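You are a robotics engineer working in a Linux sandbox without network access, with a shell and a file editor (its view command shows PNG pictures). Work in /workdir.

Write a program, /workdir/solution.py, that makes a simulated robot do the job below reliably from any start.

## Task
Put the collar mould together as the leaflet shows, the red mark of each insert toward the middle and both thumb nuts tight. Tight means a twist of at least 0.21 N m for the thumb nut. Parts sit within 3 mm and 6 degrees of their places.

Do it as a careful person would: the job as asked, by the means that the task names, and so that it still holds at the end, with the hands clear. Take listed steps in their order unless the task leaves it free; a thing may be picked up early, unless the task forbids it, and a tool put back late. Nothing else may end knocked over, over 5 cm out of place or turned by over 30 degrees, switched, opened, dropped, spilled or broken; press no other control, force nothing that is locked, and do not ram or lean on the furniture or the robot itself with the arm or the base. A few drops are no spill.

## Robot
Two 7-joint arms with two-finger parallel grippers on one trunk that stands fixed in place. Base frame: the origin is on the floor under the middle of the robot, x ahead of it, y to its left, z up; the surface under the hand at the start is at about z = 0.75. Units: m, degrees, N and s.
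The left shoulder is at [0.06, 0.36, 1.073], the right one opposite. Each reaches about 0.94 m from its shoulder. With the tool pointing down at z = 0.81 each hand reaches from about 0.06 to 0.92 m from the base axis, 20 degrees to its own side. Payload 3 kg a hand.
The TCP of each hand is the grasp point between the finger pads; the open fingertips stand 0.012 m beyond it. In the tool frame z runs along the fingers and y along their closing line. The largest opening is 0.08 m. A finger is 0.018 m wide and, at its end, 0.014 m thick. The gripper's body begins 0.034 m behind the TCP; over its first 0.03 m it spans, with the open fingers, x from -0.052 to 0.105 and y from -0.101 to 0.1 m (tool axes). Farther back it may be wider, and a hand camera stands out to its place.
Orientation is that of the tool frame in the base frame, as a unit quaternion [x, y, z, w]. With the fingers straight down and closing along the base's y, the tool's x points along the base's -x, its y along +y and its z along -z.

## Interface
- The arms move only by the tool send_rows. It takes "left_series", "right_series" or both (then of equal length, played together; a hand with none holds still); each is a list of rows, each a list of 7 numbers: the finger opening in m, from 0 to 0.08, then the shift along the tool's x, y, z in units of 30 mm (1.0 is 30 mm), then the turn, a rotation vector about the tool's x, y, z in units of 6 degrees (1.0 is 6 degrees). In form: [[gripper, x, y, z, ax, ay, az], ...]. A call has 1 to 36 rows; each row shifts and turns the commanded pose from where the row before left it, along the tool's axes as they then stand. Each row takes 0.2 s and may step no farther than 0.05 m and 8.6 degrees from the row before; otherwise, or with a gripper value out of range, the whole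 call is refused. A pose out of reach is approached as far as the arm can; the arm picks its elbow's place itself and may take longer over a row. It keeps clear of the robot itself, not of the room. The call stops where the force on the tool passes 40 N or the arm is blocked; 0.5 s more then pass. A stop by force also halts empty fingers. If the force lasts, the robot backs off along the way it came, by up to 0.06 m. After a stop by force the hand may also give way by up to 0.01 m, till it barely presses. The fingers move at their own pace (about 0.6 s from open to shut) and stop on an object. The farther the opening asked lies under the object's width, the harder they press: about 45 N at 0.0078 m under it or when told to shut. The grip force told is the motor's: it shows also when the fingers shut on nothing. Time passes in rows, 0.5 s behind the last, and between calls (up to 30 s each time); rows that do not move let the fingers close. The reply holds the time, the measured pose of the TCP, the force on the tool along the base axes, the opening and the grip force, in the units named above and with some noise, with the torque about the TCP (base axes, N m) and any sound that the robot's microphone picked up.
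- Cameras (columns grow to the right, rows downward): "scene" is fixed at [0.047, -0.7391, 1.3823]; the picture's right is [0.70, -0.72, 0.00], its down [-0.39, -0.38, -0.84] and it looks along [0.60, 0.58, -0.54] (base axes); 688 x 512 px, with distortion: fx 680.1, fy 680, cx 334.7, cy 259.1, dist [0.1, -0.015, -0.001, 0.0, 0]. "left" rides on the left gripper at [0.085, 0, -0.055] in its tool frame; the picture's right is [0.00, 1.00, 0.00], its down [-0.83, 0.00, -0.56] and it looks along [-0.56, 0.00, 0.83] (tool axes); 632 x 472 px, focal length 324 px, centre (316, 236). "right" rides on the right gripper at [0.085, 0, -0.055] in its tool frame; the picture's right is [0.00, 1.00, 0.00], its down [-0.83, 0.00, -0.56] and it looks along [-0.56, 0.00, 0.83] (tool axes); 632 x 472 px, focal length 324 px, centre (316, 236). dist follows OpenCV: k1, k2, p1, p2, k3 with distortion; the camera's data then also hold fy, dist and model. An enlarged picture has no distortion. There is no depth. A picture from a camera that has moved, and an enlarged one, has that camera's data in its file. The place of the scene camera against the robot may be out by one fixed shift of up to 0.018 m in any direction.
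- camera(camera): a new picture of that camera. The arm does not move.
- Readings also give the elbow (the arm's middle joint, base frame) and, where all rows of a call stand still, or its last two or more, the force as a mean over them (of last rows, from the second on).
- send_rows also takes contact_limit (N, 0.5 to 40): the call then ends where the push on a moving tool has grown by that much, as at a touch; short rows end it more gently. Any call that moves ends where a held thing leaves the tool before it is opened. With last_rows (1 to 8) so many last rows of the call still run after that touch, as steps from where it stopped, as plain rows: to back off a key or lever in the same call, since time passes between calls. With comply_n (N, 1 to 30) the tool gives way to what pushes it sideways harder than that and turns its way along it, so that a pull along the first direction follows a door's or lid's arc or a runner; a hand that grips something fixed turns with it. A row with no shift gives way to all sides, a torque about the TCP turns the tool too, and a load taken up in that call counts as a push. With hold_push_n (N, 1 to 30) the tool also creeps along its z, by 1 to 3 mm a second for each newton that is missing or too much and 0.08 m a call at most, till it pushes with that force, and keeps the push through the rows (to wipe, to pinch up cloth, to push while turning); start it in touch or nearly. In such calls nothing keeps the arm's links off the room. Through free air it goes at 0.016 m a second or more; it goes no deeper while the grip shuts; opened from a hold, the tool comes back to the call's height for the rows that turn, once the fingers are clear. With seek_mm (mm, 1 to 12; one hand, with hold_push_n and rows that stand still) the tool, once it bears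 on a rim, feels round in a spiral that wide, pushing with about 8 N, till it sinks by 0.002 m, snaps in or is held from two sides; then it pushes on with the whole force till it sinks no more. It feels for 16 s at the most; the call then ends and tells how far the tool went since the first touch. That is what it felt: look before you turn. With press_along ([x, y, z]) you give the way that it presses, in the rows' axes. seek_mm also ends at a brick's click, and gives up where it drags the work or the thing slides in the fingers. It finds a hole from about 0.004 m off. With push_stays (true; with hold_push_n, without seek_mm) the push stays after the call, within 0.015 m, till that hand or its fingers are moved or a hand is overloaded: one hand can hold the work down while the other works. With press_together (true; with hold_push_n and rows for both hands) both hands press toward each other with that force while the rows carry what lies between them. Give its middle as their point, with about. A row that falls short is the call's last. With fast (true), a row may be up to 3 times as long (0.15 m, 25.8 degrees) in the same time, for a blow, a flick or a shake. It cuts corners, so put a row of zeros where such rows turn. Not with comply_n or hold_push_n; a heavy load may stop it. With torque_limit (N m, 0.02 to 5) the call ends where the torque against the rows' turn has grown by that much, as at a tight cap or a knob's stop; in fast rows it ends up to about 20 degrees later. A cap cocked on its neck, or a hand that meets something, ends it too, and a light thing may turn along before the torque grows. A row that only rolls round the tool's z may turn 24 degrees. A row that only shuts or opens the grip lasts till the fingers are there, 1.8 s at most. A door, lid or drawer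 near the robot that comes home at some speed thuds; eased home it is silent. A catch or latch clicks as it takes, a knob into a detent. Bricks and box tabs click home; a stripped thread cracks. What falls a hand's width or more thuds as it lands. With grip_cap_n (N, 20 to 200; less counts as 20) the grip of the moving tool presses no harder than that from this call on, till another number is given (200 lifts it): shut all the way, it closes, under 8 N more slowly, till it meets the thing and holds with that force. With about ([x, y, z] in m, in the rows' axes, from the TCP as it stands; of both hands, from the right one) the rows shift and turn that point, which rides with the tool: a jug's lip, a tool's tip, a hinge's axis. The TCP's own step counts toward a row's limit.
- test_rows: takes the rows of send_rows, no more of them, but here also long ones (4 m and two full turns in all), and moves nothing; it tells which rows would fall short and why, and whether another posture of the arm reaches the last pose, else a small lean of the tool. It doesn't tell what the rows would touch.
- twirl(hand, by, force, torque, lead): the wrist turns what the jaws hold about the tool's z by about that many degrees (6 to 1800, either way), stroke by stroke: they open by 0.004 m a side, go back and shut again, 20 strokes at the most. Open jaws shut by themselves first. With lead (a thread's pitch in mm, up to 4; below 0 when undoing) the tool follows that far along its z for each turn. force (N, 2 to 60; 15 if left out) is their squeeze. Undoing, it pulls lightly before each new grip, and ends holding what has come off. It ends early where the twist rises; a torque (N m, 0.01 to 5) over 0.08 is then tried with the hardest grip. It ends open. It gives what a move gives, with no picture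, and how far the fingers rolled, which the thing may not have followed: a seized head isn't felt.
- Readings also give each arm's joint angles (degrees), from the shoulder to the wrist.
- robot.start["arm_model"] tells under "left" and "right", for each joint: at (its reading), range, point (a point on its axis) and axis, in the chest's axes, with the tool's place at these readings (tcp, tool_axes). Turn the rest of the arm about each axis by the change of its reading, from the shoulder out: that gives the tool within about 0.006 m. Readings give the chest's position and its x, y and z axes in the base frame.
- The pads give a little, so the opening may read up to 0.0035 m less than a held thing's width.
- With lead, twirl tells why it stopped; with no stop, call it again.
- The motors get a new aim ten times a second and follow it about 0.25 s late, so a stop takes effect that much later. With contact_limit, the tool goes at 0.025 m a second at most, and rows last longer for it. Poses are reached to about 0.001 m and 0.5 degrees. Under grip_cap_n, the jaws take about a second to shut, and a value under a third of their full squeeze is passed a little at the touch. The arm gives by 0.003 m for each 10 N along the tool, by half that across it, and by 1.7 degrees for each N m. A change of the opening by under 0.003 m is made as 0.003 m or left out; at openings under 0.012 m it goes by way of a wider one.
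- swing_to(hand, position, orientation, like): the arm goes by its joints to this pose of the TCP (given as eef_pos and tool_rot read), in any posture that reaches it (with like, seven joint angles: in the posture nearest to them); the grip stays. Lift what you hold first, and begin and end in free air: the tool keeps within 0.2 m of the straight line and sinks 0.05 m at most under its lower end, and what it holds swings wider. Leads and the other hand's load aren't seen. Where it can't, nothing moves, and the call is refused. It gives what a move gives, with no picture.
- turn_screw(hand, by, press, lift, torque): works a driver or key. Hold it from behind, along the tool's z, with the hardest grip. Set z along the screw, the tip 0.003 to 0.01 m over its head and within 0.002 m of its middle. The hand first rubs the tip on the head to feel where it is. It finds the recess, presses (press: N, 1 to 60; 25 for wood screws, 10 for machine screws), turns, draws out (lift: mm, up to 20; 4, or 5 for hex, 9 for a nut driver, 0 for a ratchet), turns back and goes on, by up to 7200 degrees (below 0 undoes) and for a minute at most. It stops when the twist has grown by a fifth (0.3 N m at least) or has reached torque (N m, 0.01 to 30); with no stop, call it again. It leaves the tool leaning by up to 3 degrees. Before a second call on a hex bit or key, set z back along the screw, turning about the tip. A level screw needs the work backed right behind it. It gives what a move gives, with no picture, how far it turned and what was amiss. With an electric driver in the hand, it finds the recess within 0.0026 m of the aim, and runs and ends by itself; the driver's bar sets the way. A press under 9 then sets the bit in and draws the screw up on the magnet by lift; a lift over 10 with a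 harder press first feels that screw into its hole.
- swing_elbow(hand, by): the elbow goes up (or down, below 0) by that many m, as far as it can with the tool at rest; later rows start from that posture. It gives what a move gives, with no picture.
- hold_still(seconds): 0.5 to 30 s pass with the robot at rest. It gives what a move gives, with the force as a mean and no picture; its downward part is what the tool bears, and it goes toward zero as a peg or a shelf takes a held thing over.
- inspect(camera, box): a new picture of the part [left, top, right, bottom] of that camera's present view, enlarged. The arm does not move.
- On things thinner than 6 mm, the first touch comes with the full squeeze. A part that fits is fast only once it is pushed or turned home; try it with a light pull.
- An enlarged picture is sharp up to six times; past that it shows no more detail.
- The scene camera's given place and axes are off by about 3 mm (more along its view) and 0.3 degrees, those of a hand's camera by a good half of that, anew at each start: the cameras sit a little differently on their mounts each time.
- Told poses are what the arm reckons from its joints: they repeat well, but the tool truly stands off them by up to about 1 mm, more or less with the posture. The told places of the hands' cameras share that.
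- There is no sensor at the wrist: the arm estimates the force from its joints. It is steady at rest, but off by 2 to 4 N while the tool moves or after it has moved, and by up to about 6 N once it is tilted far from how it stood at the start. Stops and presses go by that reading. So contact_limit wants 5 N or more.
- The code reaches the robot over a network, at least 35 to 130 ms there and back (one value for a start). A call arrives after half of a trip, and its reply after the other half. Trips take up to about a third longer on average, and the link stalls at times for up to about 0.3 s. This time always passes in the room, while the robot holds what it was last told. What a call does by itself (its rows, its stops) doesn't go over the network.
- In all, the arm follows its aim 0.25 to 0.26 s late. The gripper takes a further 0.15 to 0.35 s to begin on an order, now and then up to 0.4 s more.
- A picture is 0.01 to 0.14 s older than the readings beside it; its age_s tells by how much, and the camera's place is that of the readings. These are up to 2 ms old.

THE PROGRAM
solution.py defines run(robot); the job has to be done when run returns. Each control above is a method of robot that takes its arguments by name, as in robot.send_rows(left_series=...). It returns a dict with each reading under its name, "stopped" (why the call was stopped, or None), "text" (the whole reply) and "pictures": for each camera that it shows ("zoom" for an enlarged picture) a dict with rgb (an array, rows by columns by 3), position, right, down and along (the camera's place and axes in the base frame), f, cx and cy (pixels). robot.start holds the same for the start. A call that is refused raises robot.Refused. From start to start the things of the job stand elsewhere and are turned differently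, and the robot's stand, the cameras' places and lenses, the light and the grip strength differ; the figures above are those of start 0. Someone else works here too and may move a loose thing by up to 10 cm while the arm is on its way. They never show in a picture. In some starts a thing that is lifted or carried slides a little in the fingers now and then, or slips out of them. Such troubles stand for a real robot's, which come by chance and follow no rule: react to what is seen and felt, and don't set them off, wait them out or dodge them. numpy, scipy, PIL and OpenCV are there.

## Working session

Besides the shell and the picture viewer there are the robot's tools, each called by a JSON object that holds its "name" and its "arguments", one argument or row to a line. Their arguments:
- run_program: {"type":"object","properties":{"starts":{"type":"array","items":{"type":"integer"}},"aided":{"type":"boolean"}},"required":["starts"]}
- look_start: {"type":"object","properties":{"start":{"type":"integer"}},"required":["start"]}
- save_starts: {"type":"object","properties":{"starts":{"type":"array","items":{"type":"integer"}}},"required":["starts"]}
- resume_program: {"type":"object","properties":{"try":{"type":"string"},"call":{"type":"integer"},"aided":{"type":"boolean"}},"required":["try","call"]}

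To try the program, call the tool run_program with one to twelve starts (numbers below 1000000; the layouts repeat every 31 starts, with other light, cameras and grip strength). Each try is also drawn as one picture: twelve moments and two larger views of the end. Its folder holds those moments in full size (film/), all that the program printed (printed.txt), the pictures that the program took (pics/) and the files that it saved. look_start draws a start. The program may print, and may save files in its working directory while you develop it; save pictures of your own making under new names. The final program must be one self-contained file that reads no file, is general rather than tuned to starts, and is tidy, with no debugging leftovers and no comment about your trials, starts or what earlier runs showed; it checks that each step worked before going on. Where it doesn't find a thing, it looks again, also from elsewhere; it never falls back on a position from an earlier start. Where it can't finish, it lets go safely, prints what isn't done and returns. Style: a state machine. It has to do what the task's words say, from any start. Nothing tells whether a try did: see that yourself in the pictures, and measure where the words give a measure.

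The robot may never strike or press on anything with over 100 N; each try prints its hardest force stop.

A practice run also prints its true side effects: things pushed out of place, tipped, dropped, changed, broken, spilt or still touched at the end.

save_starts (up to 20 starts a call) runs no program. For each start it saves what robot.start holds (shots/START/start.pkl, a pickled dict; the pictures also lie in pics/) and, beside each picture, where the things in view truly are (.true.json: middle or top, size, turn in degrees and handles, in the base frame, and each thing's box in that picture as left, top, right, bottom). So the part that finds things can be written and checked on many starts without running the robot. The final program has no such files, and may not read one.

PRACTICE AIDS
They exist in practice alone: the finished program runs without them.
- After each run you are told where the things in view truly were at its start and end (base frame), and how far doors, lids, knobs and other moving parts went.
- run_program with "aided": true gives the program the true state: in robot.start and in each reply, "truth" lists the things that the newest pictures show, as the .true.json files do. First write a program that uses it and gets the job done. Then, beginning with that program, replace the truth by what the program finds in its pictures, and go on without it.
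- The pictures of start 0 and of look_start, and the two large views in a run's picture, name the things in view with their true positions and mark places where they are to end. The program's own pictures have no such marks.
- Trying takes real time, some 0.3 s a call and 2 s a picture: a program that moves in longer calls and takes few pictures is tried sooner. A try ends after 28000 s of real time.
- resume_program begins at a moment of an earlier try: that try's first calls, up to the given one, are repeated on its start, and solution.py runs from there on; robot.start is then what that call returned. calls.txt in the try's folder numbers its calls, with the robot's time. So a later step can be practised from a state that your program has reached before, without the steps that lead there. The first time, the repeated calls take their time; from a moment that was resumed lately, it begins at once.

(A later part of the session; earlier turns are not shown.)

```bash
cd /workdir && cat src/h_hand.py src/j_job.py
```

```text
# ---------------------------------------------------------------- the hands

class Trouble(Exception):
    """A step did not go as it should."""


class Hand:
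    def __init__(self, robot, side):
        self.robot, self.side = robot, side
        self.mount = None
        self.grip = 80.0
        self.read(robot.start)

    def read(self, reply):
        position, quaternion = reply[f"{self.side}_eef_pos"], reply[f"{self.side}_tool_rot"]
        self.pose = frame(np.array(position) * 1000 - TABLE_ORIGIN, Rotation.from_quat(quaternion).as_matrix())
        self.opening = reply[f"{self.side}_opening"] * 1000
        self.elbow = np.array(reply[f"{self.side}_elbow"]) * 1000 - TABLE_ORIGIN
        return reply["stopped"]

    def wound(self, pose):
        """A tool pose's yaw, counted within the range of the wrist."""
        middle = wrist_middle(self.side, pose[:3, 3])
        return middle + wrap(yaw_of(pose) - middle)

    def between(self, start, end, step=45.0, angle=8.3):
        """Tool poses on the straight way from one pose to another."""
        yaws = np.array([self.wound(start), self.wound(end)])
        lean = turn(-UP * yaws[0]) @ start[:3, :3]
        change = turn_vector(lean.T @ turn(-UP * yaws[1]) @ end[:3, :3])
        shift = end[:3, 3] - start[:3, 3]
        count = int(max(np.linalg.norm(shift) / step, (np.ptp(yaws) + np.linalg.norm(change)) / angle)) + 1
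        return [frame(start[:3, 3] + share * shift,
                      turn(UP * (yaws[0] + share * (yaws[1] - yaws[0]))) @ lean @ turn(share * change))
                for share in np.arange(1, count + 1) / count]

    def row(self, shift=(0, 0, 0), rotation=(0, 0, 0)):
        return [float(value) for value in (self.grip / 1000, *np.divide(shift, 30), *np.divide(rotation, 6))]

    def rows(self, poses, step=45.0, angle=8.3, start=None):
        rows, last = [], self.pose if start is None else start
        for pose in poses:
            for point in self.between(last, pose, step, angle):
                change, last = inverse(last) @ point, point
                rows.append(self.row(change[:3, 3], turn_vector(change[:3, :3])))
        return rows

    def send(self, rows, **options):
        """Plays rows and tells why they were stopped, if they were."""
        for first in range(0, len(rows), 36):
            stopped = self.read(self.robot.send_rows(**{f"{self.side}_series": rows[first:first + 36]}, **options))
            if stopped:
                return stopped
        return None

    def move(self, *poses, step=45.0, angle=8.3, **options):
        """Goes through these poses, which are expected to be free."""
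        stopped = self.send(self.rows(poses, step, angle), **options)
        miss = inverse(self.pose) @ poses[-1]
        if stopped:
            raise Trouble(f"the {self.side} hand did not get through: {stopped}")
        if np.linalg.norm(miss[:3, 3]) > 6 or np.linalg.norm(turn_vector(miss[:3, :3])) > 4:
            self.ease(poses[-1])
            raise Trouble(f"the {self.side} hand fell short")

    def ease(self, commanded):
        """Takes the commanded pose back to where the hand really is."""
        self.send(self.rows([self.pose], start=commanded))

    def reaches(self, poses):
        reply = self.robot.test_rows(**{f"{self.side}_series": self.rows(poses, 300, 60)})
        return f"{self.side} hand would fall short" not in reply

        self.grip = opening
        return self.send([self.row()])

    def roll(self, angle):
        """Rows that turn the tool about its own axis; above 0 they tighten a thread."""
        count = int(abs(angle) / 23.9) + 1
        return [self.row(rotation=(0, 0, angle / count))] * count

    def raise_elbow(self):
        """Brings the elbow back above the arm when it has swung to the side."""
        out = unit((self.pose[:3, 3] - SHOULDERS[self.side])[:2])
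        x, y, _ = self.elbow - SHOULDERS[self.side]
        if not -110 < (out[0] * y - out[1] * x) * np.sign(SHOULDERS[self.side][1]) < 45:
            self.read(self.robot.swing_elbow(hand=self.side, by=0.2))

    def route(self, goal, relief, load):
        """The lowest way over the things on the table to a pose above the goal."""
        options = []
        for limit in max(self.pose[0, 3], goal[0, 3]) - np.array([0, 50, 100, 150, 220, 300]):
            corners = [self.pose, *(at(x=min(0, limit - pose[0, 3])) @ pose for pose in (self.pose, goal)), goal]
            legs = [self.between(a, b, 15, 6) for a, b in zip(corners, corners[1:])]
            way = np.array([self.pose] + sum(legs, []))
            needed = way[:, 2, 3] + relief.headroom(way, self.opening if len(load) else self.grip, load)
            corners = [at(z=max(0, needed.max() - pose[2, 3])) @ pose for pose in corners]
            way[:, 2, 3] = np.maximum(way[:, 2, 3], needed.max())
            cost = 3 * needed.max() + 15 * len(way) + 2000 * np.isinf(strain(self.side, way)).mean()
            corners += [at(z=max(0, needed[-1] - goal[2, 3])) @ goal]
            options.append((cost, corners))
        return min(options, key=lambda option: option[0])[1]

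    def travel(self, goal, relief, load=np.zeros((0, 3))):
        """Rises, crosses the table and comes down to the goal, or to where it is still clear above it."""
        raised, *corners, end = self.route(goal, relief, load)
        if raised[2, 3] > self.pose[2, 3] + 2:
            self.move(raised, step=25)
        kept = [pose for pose, after in zip(corners, corners[1:]) if min(span(pose[:3, 3], after[:3, 3]),
                                                                         span(pose[:3, 3], raised[:3, 3])) > 1]
        self.move(*kept, corners[-1])
        if end[2, 3] < corners[-1][2, 3] - 2:
            self.move(end, step=25)
        self.raise_elbow()

    def look(self):
        self.read(self.robot.hold_still(seconds=0.5))
        reply = self.robot.camera(camera=self.side)
        return View(reply["pictures"][self.side], self.pose, self.opening, self.mount)

    def look_closely(self, point, radius):
        """A whole picture and an enlarged one of the surroundings of a point."""
        view = self.look()
        half = np.clip(radius / view.pixel_size(point), 40, 200) * view.size / view.size[1]
        middle = np.clip(view.project(point), half, view.size - half)
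        reply = self.robot.inspect(camera=self.side, box=[int(value) for value in (*middle - half, *middle + half)])
        return [view, View(reply["pictures"]["zoom"], self.pose, self.opening, view.mount)]


# ---------------------------------------------------------------- the job

STROKE = 260.0          # of the wrist, when it turns a nut
THREAD = 1.5            # pitch of the studs
NUT_DOWN = 54.0         # height of a nut's foot on the cover plate
TWIST = 0.27            # N m that a nut has to bear without turning


class Job:
    """The state machine. Each state is a method that returns the next one."""

    def __init__(self, robot):
        self.robot = robot
        self.hands = {side: Hand(robot, side) for side in SHOULDERS}
        self.seats = leaflet_steps()
        self.tight = []
        self.things, self.shunned = [], []
        self.room = self.pull = None
        self.base_settled = False
        self.leg = self.hold = self.target = None
        self.setbacks = self.tries = self.carries = 0

    def run(self):
        state = self.survey
        while state:
            try:
                state = state()
            except (Trouble, self.robot.Refused) as trouble:
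                print(f"{state.__name__}: {trouble}")
                self.setbacks += 1
                state = self.recover if self.setbacks <= 10 else self.finish

    # what is known

    @property
    def base(self):
        return of_kind(self.things, BASE)[0]

    @property
    def hand(self):
        return self.hands[self.leg.side]

    def open_seats(self):
        return [seat for seat in self.seats if not seat.filled]

    def others(self, *left_out):
        return [thing for thing in self.things if thing not in left_out]

    def planner(self):
        return Planner(self.things, self.room, self.shunned)

    def mould_shape(self, without=None):
        shape = Shape().add(BASE.shape, np.eye(4))
        for seat in self.seats:
            if seat.filled and seat is not without:
                shape.add(seat.kind.shape, seat.offset)
        return shape

    def park(self, hand):
        side = np.sign(SHOULDERS[hand.side][1])
        rest = tool_at([500, side * 260, 430])
        if np.linalg.norm(hand.pose[:3, 3] - rest[:3, 3]) > 20:
            hand.travel(rest, Relief(self.things))

    def take_turn(self, side):
        for hand in self.hands.values():
            if hand.side != side:
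                self.park(hand)

    def sight(self, views, thing, hiding=()):
        """Finds a thing in close pictures, notes where it is and returns its pose as this hand sees it."""
        pose = locate(views, thing, [*self.others(thing, *(other for other, _ in hiding)),
                                     *(Thing(other.kind, pose, other.shape) for other, pose in hiding)])
        if pose is None:
            raise Trouble(f"the {thing.kind.name} is not where it was")
        if thing.kind is INSERT:
            pose, plain = toward_mark(views, pose)
            if plain < 0.1:
                raise Trouble("the red mark of the insert cannot be made out")
        thing.pose = at(*(pose - thing.pose)[:2, 3]) @ thing.pose @ at(yaw=wrap(yaw_of(pose) - yaw_of(thing.pose)))
        return pose

    # states

    def survey(self):
        """Looks at the whole table, from more and more places until all that is needed is found."""
        views = {side: [] for side in self.hands}
        wanted = {kind: sum(seat.kind is kind for seat in self.open_seats()) if kind.hold else 1 for kind in KINDS}
        wanted[BASE], earlier = 1, self.things
        x = min(self.base.place[0] - 40, 720) if earlier else 500
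        rounds = ((0, 160, -160, 0), (0, 290, -340, 0), (30, 40, -430, 0), (-60, 310, -40, 0), (0, 200, -200, 60))
        for number, (ahead, *sideways, yaw) in enumerate(rounds):
            for (side, hand), y in zip(self.hands.items(), sideways):
                hand.grip = 80.0
                pitch = -20 if not self.things and not number else -8
                hand.travel(tool_at([max(x + ahead, 430), y, 325], -yaw * np.sign(y), pitch), Relief(self.things))
                views[side].append(hand.look())
                if self.room is None:
                    start = Hand(self.robot, side)
                    hand.mount = find_mount([View(self.robot.start["pictures"][side], start.pose, start.opening),
                                             *views[side]])
                    for view in views[side] if hand.mount is not None else ():
                        view.remount(hand.mount)
            search = Search(sum(views.values(), []))
            for kind in KINDS if number else KINDS[:1]:
                shape = self.mould_shape() if kind is BASE else kind.shape
                search.find(kind, wanted[kind], shape, [thing.pose for thing in of_kind(earlier, kind)])
            missing = [kind.name for kind in KINDS if len(of_kind(search.things, kind)) < wanted[kind]]
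            if BASE.name in missing:
                x = 500 + 70 * number
                continue
            x = min(search.things[0].place[0] - 40, 720)
            if number:
                self.things = search.things
                if not missing:
                    break
        if missing:
            print("not found:", ", ".join(missing))
        if BASE.name in missing:
            return self.finish
        points = [apply(thing.pose, rim_of(thing.kind))[:, :2] for thing in self.things if thing.kind is not LEAFLET]
        points = np.vstack(points + ([] if self.room is None else [self.room]))
        self.room = np.array([points.min(0), points.max(0)])
        self.pull, self.base_settled = None, False
        return self.choose

    def choose(self):
        """Settles on the next carry, in the leaflet's order."""
        if any(seat.kind is NUT and seat.filled and seat not in self.tight for seat in self.seats):
            return self.screw
        seats, planner = self.open_seats(), self.planner()
        if not seats:
            return self.verify
        if self.carries > 45 or any(not of_kind(self.things, kind) for kind in (seats[0].kind,)):
            return self.finish
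        if not self.base_settled and all(seat.kind is INSERT for seat in self.seats if seat.filled):
            self.pull, self.base_settled = planner.best_pull(seats), True
        legs = planner.toward_pull(self.pull, seats) if self.pull else []
        if not legs:
            self.pull, legs = None, planner.toward_seat(seats[0])
        if not legs:
            raise Trouble(f"no hand can bring the {seats[0].kind.name} to its place")
        self.leg, self.tries = legs[0], 0
        self.carries += 1
        self.take_turn(self.leg.side)
        ends = self.leg.grasp, self.leg.goal @ inverse(self.leg.thing.pose) @ self.leg.grasp
        for count, end in enumerate(ends, 1):
            if not self.hand.reaches([at(z=lift) @ tool for tool in ends[:count] for lift in (50, 0, 50)]):
                self.shunned.append((self.leg.side, end))
                return self.choose
        return self.approach

    def approach(self):
        """Brings the open hand above the thing and looks where exactly it is."""
        hand, thing = self.hand, self.leg.thing
        hand.grip = opening_for(thing.kind)
        hand.travel(at(z=45 + 60 * max(0, -self.leg.grasp[2, 0])) @ self.leg.grasp, Relief(self.things))
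        before = thing.pose
        views = hand.look_closely(apply(before, UP * thing.kind.top * 0.7), min(thing.kind.width + 16, 60))
        pose = self.sight(views, thing)
        if span(pose[:3, 3], before[:3, 3]) > 8 or abs(wrap(yaw_of(pose) - yaw_of(before))) > 10:
            return self.choose
        self.leg.grasp = at(z=pose[2, 3] - before[2, 3]) @ thing.pose @ inverse(before) @ self.leg.grasp
        return self.grasp

    def grasp(self):
        hand, kind, tool = self.hand, self.leg.thing.kind, self.leg.grasp
        hand.move(at(z=hand.pose[2, 3] - tool[2, 3]) @ tool, at(z=kind.top + 18 - kind.hold) @ tool, step=20)
        try:
            hand.move(tool, step=5, contact_limit=9)
        except Trouble:
            self.shunned.append((hand.side, tool))
            raise
        hand.set_grip(0.0)
        if not -4 < hand.opening - kind.width < (8 if kind is INSERT else 2.5):
            raise Trouble(f"the fingers did not take the {kind.name}")
        self.hold = inverse(tool) @ self.leg.thing.pose
        return self.drag if kind is BASE else self.carry

    def drag(self):
        """Pulls the base over the table."""
        hand = self.hand
        hand.move(*(pose @ inverse(self.pull.way[0]) @ hand.pose for pose in self.pull.way[1:]), step=8, angle=2.5)
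        self.release()
        return self.survey

    def carry(self):
        """Takes the part to a point above its goal."""
        kind, tool = self.leg.thing.kind, self.leg.goal @ inverse(self.hold)
        if kind is PLATE and self.leg.seat:
            tool = at(*-65 * tool[:3, 1] * np.sign(tool[:3, 1] @ (tool[:3, 3] - SHOULDERS[self.leg.side]))) @ tool
        load = apply(self.hold, np.vstack([rim_of(kind), rim_of(kind) / 3]))
        self.hand.travel(tool, Relief(self.others(self.leg.thing)), load)
        return self.aim

    def aim(self):
        """Measures how the part sits in the fingers and where its place is."""
        hand, leg, kind = self.hand, self.leg, self.leg.thing.kind
        held = hand.pose @ self.hold
        low = leg.seat.entry if leg.seat else held[2, 3]
        top = apply(held, UP * kind.top)
        views = hand.look_closely((top + [*leg.goal[:2, 3], low]) / 2, 0.4 * (top[2] - low) + min(kind.width, 44) / 2 + 8)
        if hand.opening < kind.width - 4.5:
            raise Trouble(f"the {kind.name} has slipped from the fingers")
        hold = locate_held(views, kind, self.hold)
        if hold is None:
            raise Trouble(f"the {kind.name} cannot be made out in the fingers")
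        self.hold = hold
        if leg.seat:
            inside = inverse(self.base.pose) @ leg.goal
            held = Thing(kind, hand.pose @ hold, kind.shape)
            before = self.base.pose
            mould = self.sight(views[:1], self.base, [(leg.thing, held.pose)])
            if kind is PLATE and span(mould[:3, 3], before[:3, 3]) < 2.5:
                mould = at(*(mould + before)[:3, 3] / 2, yaw_of(mould + before))
            if leg.seat.host:
                host = leg.seat.host
                pose = mould @ host.offset
                shape = among(host.kind.shape, pose, [held, Thing(BASE, mould, self.mould_shape(host))])
                mould = fit(views, shape, pose, (1, 1, 0.2, 0, 0, 0.3), 1.5)[0] @ inverse(host.offset)
            leg.goal = self.base.pose @ inside
            self.target = at(*(mould @ inside)[:3, 3], yaw_of(mould @ inside))
        else:
            self.target = leg.goal
        return self.lower

    def lower(self):
        """Lets the part down until it rests, feeling for the hole if it stops above it."""
        hand, leg, kind = self.hand, self.leg, self.leg.thing.kind
        tool = at(*1.2 * (self.tries > 1) * heading(137 * self.tries)) @ self.target @ inverse(self.hold)
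        entry = leg.seat.entry - leg.seat.offset[2, 3] if leg.seat else 0

        def height():
            return (hand.pose @ self.hold)[2, 3] - self.target[2, 3]

        if span(hand.pose[:3, 3], tool[:3, 3]) > 15:
            hand.move(at(z=max(0, entry + 15 - height())) @ hand.pose, at(z=entry + 15) @ tool, step=20)
        hand.move(at(z=entry + 10) @ tool, step=15)
        hand.move(at(z=entry + 4) @ tool, step=12)
        entered = True
        if kind is PLATE and leg.seat:
            hand.send(hand.rows([at(z=entry - 6) @ tool], 3), contact_limit=7)
            hold = locate_held([hand.look()], kind, self.hold)
            entered = height() < entry - 3 and hold is not None and tilt_of(inverse(hold) @ self.hold) < 1.5
        if entered:
            hand.send(hand.rows([at(z=-4) @ tool], 4), contact_limit=8)
        for _ in range(3 if entered and leg.seat else 0):
            before = height()
            if before < 2.2:
                break
            hand.send([hand.row()] * 5, hold_push_n=10, seek_mm=1.5 if kind is PLATE else 3,
                      press_along=list(-hand.pose[2, :3]))
            if height() > before - 1:
                break
        if height() < 2.2:
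            return self.release
        self.tries += 1
        if self.tries > 7 or not leg.seat:
            raise Trouble(f"the {kind.name} does not go down")
        hand.move(at(z=entry + 20 - height()) @ hand.pose, step=8)
        return self.carry

    def release(self):
        hand, kind = self.hand, self.leg.thing.kind
        hand.set_grip(opening_for(kind))
        self.hold = None
        hand.move(at(z=15) @ hand.pose, at(z=45) @ hand.pose, step=15)
        self.leg.thing.pose = self.leg.goal
        return self.check if self.leg.seat else self.note

    def note(self):
        """Looks where the thing has come to stand on the table."""
        thing = self.leg.thing
        self.sight([self.hand.look()], thing)
        return self.choose

    def seated(self, views, seat, nominal):
        """A part's pose in the base's frame, measured near a seat, or None if it does not show there."""
        self.base.shape = self.mould_shape(seat)
        part = Thing(seat.kind, self.base.pose @ nominal, seat.kind.shape)
        mould = self.sight(views[:1], self.base, [(part, part.pose)])
        shape = among(seat.kind.shape, mould @ nominal, [Thing(BASE, mould, self.base.shape)])
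        pose, share = fit(views, shape, mould @ nominal, (1, 1, 3, 2, 2, 3 if seat.kind.period else 0), 3)
        self.base.shape = self.mould_shape()
        if seat.kind is INSERT:
            pose = toward_mark(views, pose)[0]
        return inverse(mould) @ pose if share > 0.7 * seat.kind.doubt + 0.05 else None

    def check(self):
        """Looks whether the part sits in its place."""
        thing, seat = self.leg.thing, self.leg.seat
        views = self.hand.look_closely(apply(thing.pose, UP * thing.kind.top), min(thing.kind.width, 44) / 2 + 18)
        self.things.remove(thing)
        pose = self.seated(views, seat, seat.offset)
        if pose is None:
            raise Trouble(f"the {thing.kind.name} does not show in its place")
        miss = inverse(seat.offset) @ pose
        if np.linalg.norm(miss[:3, 3]) > 2.5 or tilt_of(miss) > 5 or abs(yaw_of(miss)) > 5:
            thing.pose = self.base.pose @ pose
            self.things.append(thing)
            return self.choose
        seat.filled = True
        self.base.shape = self.mould_shape()
        print(f"{thing.kind.name} in place")
        return self.choose

    def screw(self):
        """Runs a nut down its stud, stroke by stroke, and makes sure that it bears the twist."""
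        seat = next(seat for seat in self.seats if seat.kind is NUT and seat.filled and seat not in self.tight)
        place = (self.base.pose @ seat.offset)[:3, 3]
        side = min(self.hands, key=lambda side: strain(side, tool_at(place, wrist_middle(side, place)))
                   + 0.3 * (side != self.leg.side))
        hand, yaw = self.hands[side], wrist_middle(side, place) + STROKE / 2
        self.take_turn(side)
        hand.grip = opening = NUT.width + 7
        hand.travel(tool_at(place + UP * (NUT.hold + 35), yaw), Relief(self.things))
        place = (self.sight([hand.look()], self.base) @ seat.offset)[:3, 3]
        height, lowest = place[2] + NUT.hold, place[2] - seat.offset[2, 3] + NUT_DOWN + NUT.hold - 1
        hand.move(tool_at([*place[:2], height + 16], yaw), step=15)
        hand.move(tool_at([*place[:2], height], yaw), step=5, contact_limit=9)
        hand.set_grip(0.0)
        if abs(hand.opening - NUT.width) > 3:
            raise Trouble("the fingers did not take the nut")

        def regrip():
            hand.grip = opening
            rows = [hand.row()] + hand.roll(hand.wound(hand.pose) - yaw)
            hand.grip = 0.0
            hand.send(rows + [hand.row()])

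        stopped = seat.offset[2, 3] < NUT_DOWN + 1 or hand.send(hand.roll(STROKE), hold_push_n=4, torque_limit=0.35)
        borne = False
        for _ in range(16):
            regrip()
            if stopped:
                hand.send(hand.roll(90))
                regrip()
                stopped = hand.read(self.robot.twirl(hand=side, by=40, force=45, torque=TWIST))
                borne, stopped = "torque asked for" in (stopped or ""), None
                if borne:
                    break
            else:
                sink = np.clip(hand.pose[2, 3] - lowest, 0, THREAD * STROKE / 360)
                stopped = hand.send([hand.row((0, 0, sink))] + hand.roll(STROKE), torque_limit=0.35)
        hand.set_grip(opening + 6)
        hand.move(at(z=15) @ hand.pose, at(z=45) @ hand.pose, step=15)
        down = at(*seat.offset[:2, 3], NUT_DOWN)
        pose = self.seated(hand.look_closely(apply(self.base.pose @ down, UP * NUT.top), 33), seat, down)
        if pose is None or pose[2, 3] > NUT_DOWN + 2 or not borne:
            raise Trouble("the nut is not tight")
        seat.offset = down
        self.base.shape = self.mould_shape()
        self.tight.append(seat)
        print("thumb nut tight")
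        return self.choose

    def verify(self):
        return self.finish

    def recover(self):
        """Frees the hands, so that the table can be looked at anew."""
        for hand in self.hands.values():
            if hand.grip == 0:
                if self.hold is not None and hand.opening > self.leg.thing.kind.width - 4.5 and self.leg.thing.kind is not BASE:
                    self.leg.goal, self.leg.seat = self.leg.thing.pose, None
                    load = apply(self.hold, rim_of(self.leg.thing.kind))
                    hand.travel(self.leg.grasp, Relief(self.others(self.leg.thing)), load)
                    hand.send(hand.rows([at(z=-3) @ self.leg.grasp], 4), contact_limit=8)
                hand.set_grip(min(hand.opening + 14, 80))
        self.hold = None
        return self.survey

    def finish(self):
        """Takes the hands out of the way and tells what is not done."""
        for hand in self.hands.values():
            self.park(hand)
        left = [seat.kind.name for seat in self.open_seats()]
        left += ["tightening a nut"] * (2 - len(self.tight))
        print("not done: " + ", ".join(left) if left else "the mould is together and both nuts are tight")
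        return None


def run(robot):
    Job(robot).run()
```

```bash
cd /workdir && cat dev/z_dev.py dev/t31.py dev/t32.py dev/t33.py dev/t15.py dev/lg.sh dev/dv.py; cat dev/t13.py
```

```text
# ---- development instrumentation
import pickle, traceback
_SH = []; _LOG = open('log.txt', 'w'); _T = {'t': 0, 'state': '', 'truth': []}
def _log(*a): print(*a, file=_LOG, flush=True)
np.set_printoptions(precision=1, suppress=True, linewidth=200)
def _p(P): return '(%.1f %.1f %.1f y%.1f t%.1f)' % (*P[:3, 3], yaw_of(P), min(tilt_of(P), 180 - tilt_of(P))) if P is not None else 'None'
_print = print
def print(*a, **k):
    _print(*a, **k)
    if 'file' not in k: _print('PRINT', *a, file=_LOG, flush=True)
class _Spy:
    def __init__(s, r): s.r = r; s.start = r.start; s.Refused = r.Refused; s.n = 0; s.side = 'left'
    def __getattr__(s, name):
        def call(**k):
            r = getattr(s.r, name)(**k); s.n += 1; _T['t'] = r.get('time', _T['t']); _T['n'] = s.n
            if r.get('truth'): _T['truth'] = r['truth']
            side = k.get('hand') or k.get('camera') or ('left' if 'left_series' in k else 'right' if 'right_series' in k else s.side); s.side = side
            opt = {a: b for a, b in k.items() if not a.endswith('series') and a not in ('hand', 'camera', 'box', 'press_along')}
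            ex = {a: r[a] for a in r if not a.startswith(("left", "right", "chest", "stopped")) and a not in ('stopped', 'text', 'time', 'truth', 'pictures')}
            if name in ('camera', 'inspect'): return r
            if name == 'test_rows':
                if ex: _log('  #%d test' % s.n, ex)
                return r
            P = frame(np.array(r[side + '_eef_pos']) * 1000 - TABLE_ORIGIN, Rotation.from_quat(r[side + '_tool_rot']).as_matrix())
            _log('  #%d %.1f %s %s%d %s %s o%.1f g%.0f F%s T%.2f el%s' % (s.n, r['time'], side[0], name[:5], len(k.get(side + '_series', [])), opt or '', _p(P), r[side + '_opening'] * 1000, r[side + '_grasp_force'], np.round(r[side + '_ft_force']).astype(int), r[side + '_torque'][2], np.round(np.array(r[side + '_elbow']) * 1000 - TABLE_ORIGIN).astype(int)), r['stopped'] or '', ex or '')
            return r
        return call
_vinit = View.__init__
def _vi(self, picture, tool, opening, mount=None):
    _vinit(self, picture, tool, opening, mount); self.idx = len(_SH)
    _SH.append((_T['state'], {k: picture[k] for k in ('rgb', 'position', 'right', 'down', 'along', 'f', 'cx', 'cy')}, tool, opening, mount, _T['truth']))
View.__init__ = _vi
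_fit = fit
def fit(views, shape, pose, *a, **k):
    r = _fit(views, shape, pose, *a, **k)
    if _T['state'] != 'survey':
        _log('    fit v%s n%d' % ([v.idx for v in views], len(shape.points)), _p(r[0]), 'moved', r[0][:3, 3] - pose[:3, 3], 'share %.2f' % r[1])
    return r
_mark = toward_mark
def toward_mark(views, pose):
    r = _mark(views, pose)
    if _T['state'] != 'survey': _log('    mark %.0f plain %.2f' % (yaw_of(r[0]), r[1]))
    return r
def _wrap(name):
    f = getattr(Job, name)
    def g(self):
        _T['state'] = name; _log('%s t=%.0f call %s' % (name.upper(), _T['t'], _T.get('n')))
        r = f(self)
        if name == 'survey':
            _log('  things', [t.kind.name[:4] + _p(t.pose) for t in self.things]); _log('  mounts', [h.mount[:3, 3] if h.mount is not None else None for h in self.hands.values()])
        if name == 'choose' and r == self.approach:
            l = self.leg; _log('  leg', l.thing.kind.name, l.side, 'cost %.1f' % l.cost, 'grasp', _p(l.grasp), 'goal', _p(l.goal), 'seat' if l.seat else 'table')
        if name == 'aim': _log('  hold', self.hold[:3, 3], 'axis', np.degrees(self.hold[:2, 2]), 'target', _p(self.target), 'tool', _p(self.target @ inverse(self.hold)))
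        return r
    g.__name__ = name; setattr(Job, name, g)
for _n in 'survey choose approach grasp drag carry aim lower release note check screw verify recover finish right tip'.split():
    if hasattr(Job, _n): _wrap(_n)
_run = run
def run(robot):
    try: _run(_Spy(robot))
    except Exception: _print(traceback.format_exc()[-900:]); _log(traceback.format_exc())
    finally: pickle.dump(_SH, open('sh.pkl', 'wb')); _print('t=%.0f' % _T['t'])
from dv import *
import time,re,ast
K={k.name:k for k in KINDS}
def cases():
    out=[]
    for run in ('026_start3','026_start12','026_start14','027_start2','027_start9','027_start20','027_start27'):
        S=pickle.load(open(f'/workdir/runs/{run}/sh.pkl','rb'))
        T=[ast.literal_eval(l[6:]) for l in open(f'/workdir/runs/{run}/log.txt') if l.startswith('TRUTH')]
        C=[x for x in S if x[0]=='close']; H=[View(*x[1:5]) for x in S if x[0]=='high']
        cs=[]
        for a,b in zip(C[::2],C[1::2]):
            V=[View(*a[1:5]),View(*b[1:5])]
            t=min(T,key=lambda t:np.linalg.norm(np.array(t['centre'])*1000-TABLE_ORIGIN-V[0].tool[:3,3]-[10,0,-85]))
            c=np.array(t['centre'])*1000-TABLE_ORIGIN
            others=[Thing(K[o['name']],tp(o),K[o['name']].shape) for o in T if o is not t and o['name'] in K and o['tilt']<5 and span(np.array(o['centre'])*1000,c)>3]
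            cs.append((V,K[t['name']],c,t,others))
        out.append((run,H,T,cs))
    return out
if __name__=='__main__':
  def locate_anyhow(views,kind,point,others):
    pixel=views[0].project(point); relief=Relief(others); res=[]
    floors={0,*np.round(relief.height(point+grid(12,12),1))}&{0,17,30,42,54}
    tint=views[1].tints() if 0 else views[0].tints()
    for floor,tilt in itertools.product(floors,kind.tilts):
        rest=at(z=floor)@at_rest(kind,tilt)
        x,y,_=views[0].on_level(pixel,apply(rest,kind.middle)[2])
        yaws=np.arange(0,180 if kind in PINS else 360,5 if kind in PINS else 9) if tilt%180 else np.arange(0,kind.period or 1,4)
        pose=shifted_best(views[0],kind.shape,[at(x,y,0,yaw)@rest for yaw in yaws],grid(10,1))
        sh=among(kind.shape,pose,others)
        for _ in range(2): pose,share=fit(views,sh,pose,(2,2,.8,3,3,5),2)
        m=views[0].mask(kind.shape,pose); big=views[0].mask(kind.shape,pose,grown=14); tn=tint[kind.tint]
        for o in others: tn=tn&~(views[0].mask(o.shape,o.pose,1)&~m)
        iou=(m&tn).sum()/max(1,(m|(tn&big)).sum())
        res.append((share,iou,floor,tilt,pose,sum(len(v.edges(sh,pose)[0]) for v in views)))
    return res
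  ims=[]
  for run,H,T,cs in cases():
    for V,kind,c,t,others in cs:
        t0=time.time(); res=locate_anyhow(V,kind,c+[3,-4,0],others); res.sort(key=lambda r:-r[0]-r[1]*(kind is not CORE_PIN))
        b=res[0]
        print(run[:3],kind.name[:6],'true',t['tilt'],int(c[2]),'err %.1f tilt %.0f'%(np.linalg.norm(apply(b[4],kind.middle)-c),tilt_of(b[4])),'|',' '.join('%d/%d:%.2f,%.2f'%(r[2],r[3],r[0],r[1]) for r in res[:4]),'%.0fs'%(time.time()-t0))
        if t['tilt']>5: ims.append(cv2.resize(overlay(V[1],[(kind.shape,b[4])])[60:-60,130:-130],(250,236),interpolation=cv2.INTER_AREA))
  stack(ims,7)
from t31 import *
ims=[]
def sharp(view,shape,poses,shifts,power):
    best=(-1,None)
    for pose in poses:
        points,_,normals=view.edges(shape,pose)
        px=view.project(points+shifts[:,None])
        clear,strength=view.edginess(px,normals)
        d=0.6/view.pixel_size(pose[:3,3])
        side=np.maximum(view.edginess(px+d*normals,normals)[1],view.edginess(px-d*normals,normals)[1]) if power else np.minimum(view.edginess(px+d*normals,normals)[1],view.edginess(px-d*normals,normals)[1])
        m=(clear*np.clip(1-side/(strength+1e-9),0,1)).mean(1)
        if m.max()>best[0]: best=m.max(),at(*shifts[m.argmax()])@pose
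    return best
for run,H,T,cs in cases():
    for V,kind,c,t,others in cs:
        if kind is not CORE_PIN or t['tilt']!=90: continue
        floor=17*(c[2]>15); rest=at(z=floor)@at_rest(kind,90)
        out=[]
        p0=shifted_best(V[0],kind.shape,[at(c[0]+3,c[1]-4,0,y)@rest for y in np.arange(0,180,5)],grid(10,1)); m=apply(p0,kind.middle)
        row=[]
        for power in (0,1):
            mer,p=sharp(V[1],kind.shape,[at(*m[:2],0,yaw_of(p0)+d)@rest for d in np.arange(-7.5,8,1.5)],grid(6,.3),power)
            p,share=fit(V,among(kind.shape,p,others),p,(1,1,.5,1,1,2),.8)
            e=inverse(p)@[*c,1]; out.append('m%.2f s%.2f lat %.1f ax %.1f'%(mer,share,e[1],e[2]-20.5))
            im=overlay(V[1],[(kind.shape,p)],gain=1.3); u=V[1].project(apply(p,kind.middle)).astype(int); ims.append(im[max(0,u[1]-120):u[1]+120,max(0,u[0]-140):u[0]+140])
        print(run,out)
stack(ims,6)
from t31 import *
ims=[]; import dv; dv.W=float(sys.argv[1])
for run,H,T,cs in cases():
    known=[Thing(K[o['name']],tp(o),K[o['name']].shape) for o in T if o['name'] in K and o['tilt']<5 and o['foot_top_z'][0]<.76]
    rel=Relief(known); hh=rel.height(CELLS,1)
    P=np.vstack([apply(t.pose,rim_of(t.kind)) for t in known if t.kind is not LEAFLET]+[np.array(t['centre'])*1000 for t in T if t['name']!='leaflet'])[:,:2]; room=np.array([P.min(0),P.max(0)])
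    C=cells_between(room[0]-50,room[1]+50,1.25); hh=rel.height(C,1); se=Search(H,C); bare=Search(H,C)
    for t in known: se.note(t)
    for kind in {K[t['name']] for t in T if t['name'] in K and (t['tilt']>5 or t['foot_top_z'][0]>.76)}:
        if kind is not CORE_PIN: continue
        t0=time.time(); L=[]
        for floor in (0,17,30):
            where=(np.abs(hh-floor)<1) if floor else 1
            L+=[(v,p,floor) for v,p in (bare if floor else se).leads(kind,floor,where)]
        gp=[np.array(t['centre'])*1000 for t in T if t['name']!=kind.name and t['tilt']>5]; L=[l for l in L if all(span(l[1],g)>22 for g in gp)]
        L.sort(key=lambda l:-l[0])
        tr=[np.array(t['centre'])*1000-TABLE_ORIGIN for t in T if t['name']==kind.name and (t['tilt']>5 or t['foot_top_z'][0]>.76)]
        print(run,kind.name[:6],len(tr),' '.join(('[%.2f f%d e%.0f]'%(v,f,min(span(p,c) for c in tr)) if min(span(p,c) for c in tr)<15 else '%.2f/%d'%(v,f)) for v,p,f in L[:8]),'%.0fs'%(time.time()-t0))
    if run in ('027_start9','027_start27'):
        ims+=[overlay(v,[(t.shape,t.pose) for t in known if t.kind is BLOCK]) for v in H[1::2]]
stack(ims,2)
from dv import *
for s,vs,T in load_surveys():
    S=Search(vs); o=[]
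    for k in KINDS:
        S.find(k,k.count,k.shape); f=of_kind(S.things,k)
        if len(f)<k.count: o.append('missing '+k.name)
        for t in f:
            c=[tp(x) for x in T if x['name']==k.name]
            if c:
                g=min(c,key=lambda q:span(q[:3,3],t.place)); d=span(g[:3,3],t.place)
                if d>4: o.append('%s d%.0f'%(k.name,d))
                if k is INSERT: o.append('mark %.0f %.2f'%(wrap(yaw_of(t.pose)-yaw_of(g)),toward_mark(vs,t.pose)[1]))
    print(s,o)
#!/bin/bash
# lg.sh run [from] [to]
sed -E 's/ \{"(left|right) joints allow[^}]*\}//; s/\{.seconds.: 0.5\} //; s/; the commanded pose is now the measured one//' /workdir/runs/$1*/log.txt | sed -n "${2:-1},${3:-\$}p" | cut -c1-${W:-170}
import glob,pickle,json,sys,os
src=''.join(open(f).read() for f in sorted(glob.glob('/workdir/src/[a-z]_*.py')))
DBG=[]
exec(compile(src,'sol','exec'))
from mont import mont
def mkview(t,opening=80.,mount=None):
    return View(t[1],frame(t[2]*1000-TABLE_ORIGIN,t[3]),opening,mount)
def startview(s,side):
    r=pickle.load(open(f'/workdir/shots/{s}/start.pkl','rb'))
    return View(r['pictures'][side],frame(np.array(r[side+'_eef_pos'])*1000-TABLE_ORIGIN,Rotation.from_quat(r[side+'_tool_rot']).as_matrix()),r[side+'_opening']*1000)
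def rect(v,pose,xr,yr,s=10,gain=1.5,g=5):
    xs=np.arange(xr[0],xr[1],1/s); ys=np.arange(yr[1],yr[0],-1/s)
    X=np.stack(np.broadcast_arrays(xs[None,:],ys[:,None],0.),-1)
    im=np.clip(sample(v.rgb,v.project(apply(pose,X)))*gain,0,255).astype(np.uint8)[:,:,::-1].copy()
    for x in np.arange(np.ceil(xr[0]/g)*g,xr[1],g):
        u=int(round((x-xr[0])*s))
        if x%max(2*g,10 if s<10 else 0)==0: cv2.putText(im,'%d'%x,(u-8,12),0,.4,(0,255,255))
        for y in np.arange(np.ceil(yr[0]/g)*g,yr[1],g):
            w=int(round((yr[1]-y)*s)); cv2.circle(im,(u,w),1,(0,255,255),-1)
            if u<g*s and y%(2*g)==0: cv2.putText(im,'%d'%y,(2,w+4),0,.4,(0,255,255))
    return im
def overlay(v,items,k=1,gain=1.4,covered=True):
    im=cv2.resize(np.clip(v.rgb*gain,0,255).astype(np.uint8)[:,:,::-1],None,fx=k,fy=k,interpolation=cv2.INTER_CUBIC)
    for shape,pose in items:
        for u in v.edges(shape,pose,covered)[1]:
            cv2.circle(im,tuple(np.round(((u+.5)*k-.5)*16).astype(int)),14,(0,255,0),-1,cv2.LINE_AA,4)
    return im
def stack(ims,cols):
    h=max(i.shape[0] for i in ims); w=max(i.shape[1] for i in ims)
    ims=[np.pad(i,((0,h-i.shape[0]),(0,w-i.shape[1]),(0,0))) for i in ims]
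    while len(ims)%cols: ims.append(ims[0]*0)
    cv2.imwrite('/workdir/dev/v.png',np.vstack([np.hstack(ims[i:i+cols]) for i in range(0,len(ims),cols)]))
from scipy.optimize import least_squares
def refine(make,par,data,iters=4,window=.9,fixed=(),sig=3.):
    """data: list of (views,pose,leeway,axes,covered,args); jointly adjusts the shape's numbers and the poses"""
    par=dict(par); keys=[k for k in par if k not in fixed]; poses=[d[1] for d in data]; p0=dict(par)
    for it in range(iters):
        H=np.eye(len(keys))/sig**2; b=np.array([p0[k]-par[k] for k in keys])/sig**2; fr=[]
        for n,(views,start,lee,axes,cov,args) in enumerate(data):
            sh=make(par,*args); poses[n],q=fit(views,sh,poses[n],lee,1.2,axes,cov); pose=poses[n]; fr.append(q)
            alts=[make({**par,k:par[k]+.01},*args) for k in keys]
            Js=[];Ks=[];os_=[];ws=[]
            for v in views:
                eye=apply(inverse(pose),v.eye)
                def allpts(s):
                    t=Shape(); t.points,t.tangents,t.sunken,t.stems=s.points,s.tangents,s.sunken,s.stems; return t.seen_from(eye)
                P,T=allpts(sh); sunk=np.r_[sh.sunken,np.zeros(len(P)-len(sh.sunken),bool)]
                vis=sunk|~sh.hides(P,eye,-.4); W=apply(pose,P); px=v.project(W); vis&=v.inside(px)
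                if cov: vis&=~v.cover.hides(W,v.eye,1.)
                if vis.sum()<6: continue
                W=W[vis]; px=px[vis]; nr=unit(v.project(W+.2*T[vis]@pose[:3,:3].T)-px)[:,::-1]*[-1,1]
                size=v.pixel_size(W.mean(0)); win=max(1.5,window/size); o,c=v.nearest_edges(px,nr,win)
                sl=np.stack([((v.project(W+.1*a)-px)*nr).sum(1)*10 for a in np.eye(3)],1)
                Js.append(np.hstack([sl@axes,np.radians(np.cross(W-pose[:3,3],sl))@axes]))
                K=[]
                for a in alts:
                    Q=allpts(a)[0]
                    K.append(((v.project(apply(pose,Q[vis]))-px)*nr).sum(1)*100 if len(Q)==len(P) else np.zeros(len(px)))
                Ks.append(np.stack(K,1)); os_.append(o); ws.append(c/(1+(o/(.5*win))**2)**2/(4*max(1,.4/size)**2))
            if not Js: continue
            J=np.vstack(Js);K=np.vstack(Ks);o=np.concatenate(os_);w=np.concatenate(ws)
            lee=np.array(lee,float)+1e-6; A=J.T@(J*w[:,None])+np.diag(1/lee**2); B=J.T@(K*w[:,None])
            ch=np.r_[axes.T@(pose[:3,3]-start[:3,3]),axes.T@turn_vector(pose[:3,:3]@start[:3,:3].T)]
            H+=K.T@(K*w[:,None])-B.T@np.linalg.solve(A,B); b+=K.T@(w*o)-B.T@np.linalg.solve(A,J.T@(w*o)-ch/lee**2)
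        d=np.linalg.solve(H,b)
        for k,x in zip(keys,d): par[k]+=float(np.clip(x,-.7,.7))
        print({k:round(x,2) for k,x in par.items()},'found %.2f min %.2f'%(np.mean(fr),np.min(fr)))
    return par,poses
np.set_printoptions(precision=2,suppress=True,linewidth=200)
def side_of(t): return t[1].get('camera') or None
def tpose(t):
    return at(t['centre'][0]*1000,t['centre'][1]*1000,round(t['foot_top_z'][0]*1000-750),t['yaw'])
_M={}
def mount_of(s,side):
    if (s,side) not in _M: _M[s,side]=find_mount([startview(s,side)])
    return _M[s,side]
def best_side(t,s):
    """which hand took this stored picture"""
    v=mkview(t); return v
KIND={'mould base':'base','cavity insert':'insert','core pin':'core pin','guide pin':'guide pin','cover plate':'plate','sprue bush':'bush','thumb nut':'nut','pin block':'block','leaflet':'leaflet'}
def tp(t): return tpose(t)@at(0,-96,0) if t['name']=='leaflet' else tpose(t)
def load_surveys():
    out=[]
    for s,ms,T in pickle.load(open('/workdir/dev/sv.pkl','rb')):
        S=pickle.load(open(f'/workdir/runs/009_start{s}/sh.pkl','rb'))
        out.append((s,[mkview(t,80,m) for t,m in zip(S,ms)],T))
    return out
from dv import *
from truth import truth
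import time,plot
TB=pickle.load(open('table.pkl','rb'))
SVT={s-31:T for s,m,T in pickle.load(open('sv.pkl','rb'))}
K={k.name:k for k in KINDS}
def world(s):
    T=SVT.get(s) if s in SVT and s not in (2,4) else truth(s); th=[Thing(K[t['name']],tp(t),K[t['name']].shape) for t in T if t['name'] in K]
    if not of_kind(th,BLOCK):
        a,b=sorted(of_kind(th,CORE_PIN),key=lambda t:-t.place[1]); d=unit(b.place-a.place)
        th.append(Thing(BLOCK,at(*(a.place+84.5*d)[:2],0,np.degrees(np.arctan2(d[1],d[0]))),BLOCK.shape))
    if not of_kind(th,LEAFLET):
        b=of_kind(th,BASE)[0]; x=apply(b.pose,lifted(BASE.face,0))[:,0].max()+22
        x=max([x]+[t.place[0]+35 for t in th if abs(t.place[1]-b.place[1]+100)<225])
        th.append(Thing(LEAFLET,at(x,b.place[1]-100,0,-90),LEAFLET.shape))
    return th
def room_of(th):
    P=np.vstack([apply(t.pose,t.shape.corners()) for t in th if t.kind is not LEAFLET])[:,:2]
    return np.array([P.min(0),P.max(0)])
def sim(s,th=None):
    th=th or world(s); room=room_of(th); seats=leaflet_steps(); base=of_kind(th,BASE)[0]; out=[]; t0=time.time()
    P=Planner(th,room)
    def nm(l): return '%s%s:%.1f'%(l.side[0].upper(),'' if abs(l.grasp[2,2])>.99 else '~%d'%np.degrees(np.arccos(-l.grasp[2,2])).round(),l.cost)
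    for rep in range(3):
        pull=P.best_pull(seats)
        if not pull: break
        goal=pull.way[-1]; out.append('%.0fs pull@%d %s %d'%(time.time()-t0,pull.handle,(goal[:2,3]-base.place[:2]).round(),round(wrap(yaw_of(goal)-yaw_of(base.pose)))))
        while np.abs(goal-base.pose).max()>.01:
            L=P.toward_pull(pull,seats)
            if not L: out.append('NOWAY'); break
            out.append('mv-'+L[0].thing.kind.name[:3]+' '+nm(L[0])); L[0].thing.pose=L[0].goal
    out.append('studs %s'%[round(min(span(apply(base.pose,[x,0,0]),q) for q in SHOULDERS.values())) for x in (-STUD,STUD)])
    for seat in seats:
        for k in range(3):
            L=P.toward_seat(seat)
            if not L: out.append('FAIL '+seat.kind.name); break
            l=L[0]
            if l.cost>2.5: out.append(('' if l.seat else 'relay-')+seat.kind.name[:3]+' '+nm(l))
            if l.seat: th.remove(l.thing); base.shape=Shape().add(base.shape,np.eye(4)).add(seat.kind.shape,seat.offset); break
            l.thing.pose=l.goal
    print(s,'%.0fs'%(time.time()-t0),', '.join(out),flush=True)
if __name__=='__main__':
    for s in map(int,sys.argv[1:]) if sys.argv[1:] else range(31): sim(s)
```

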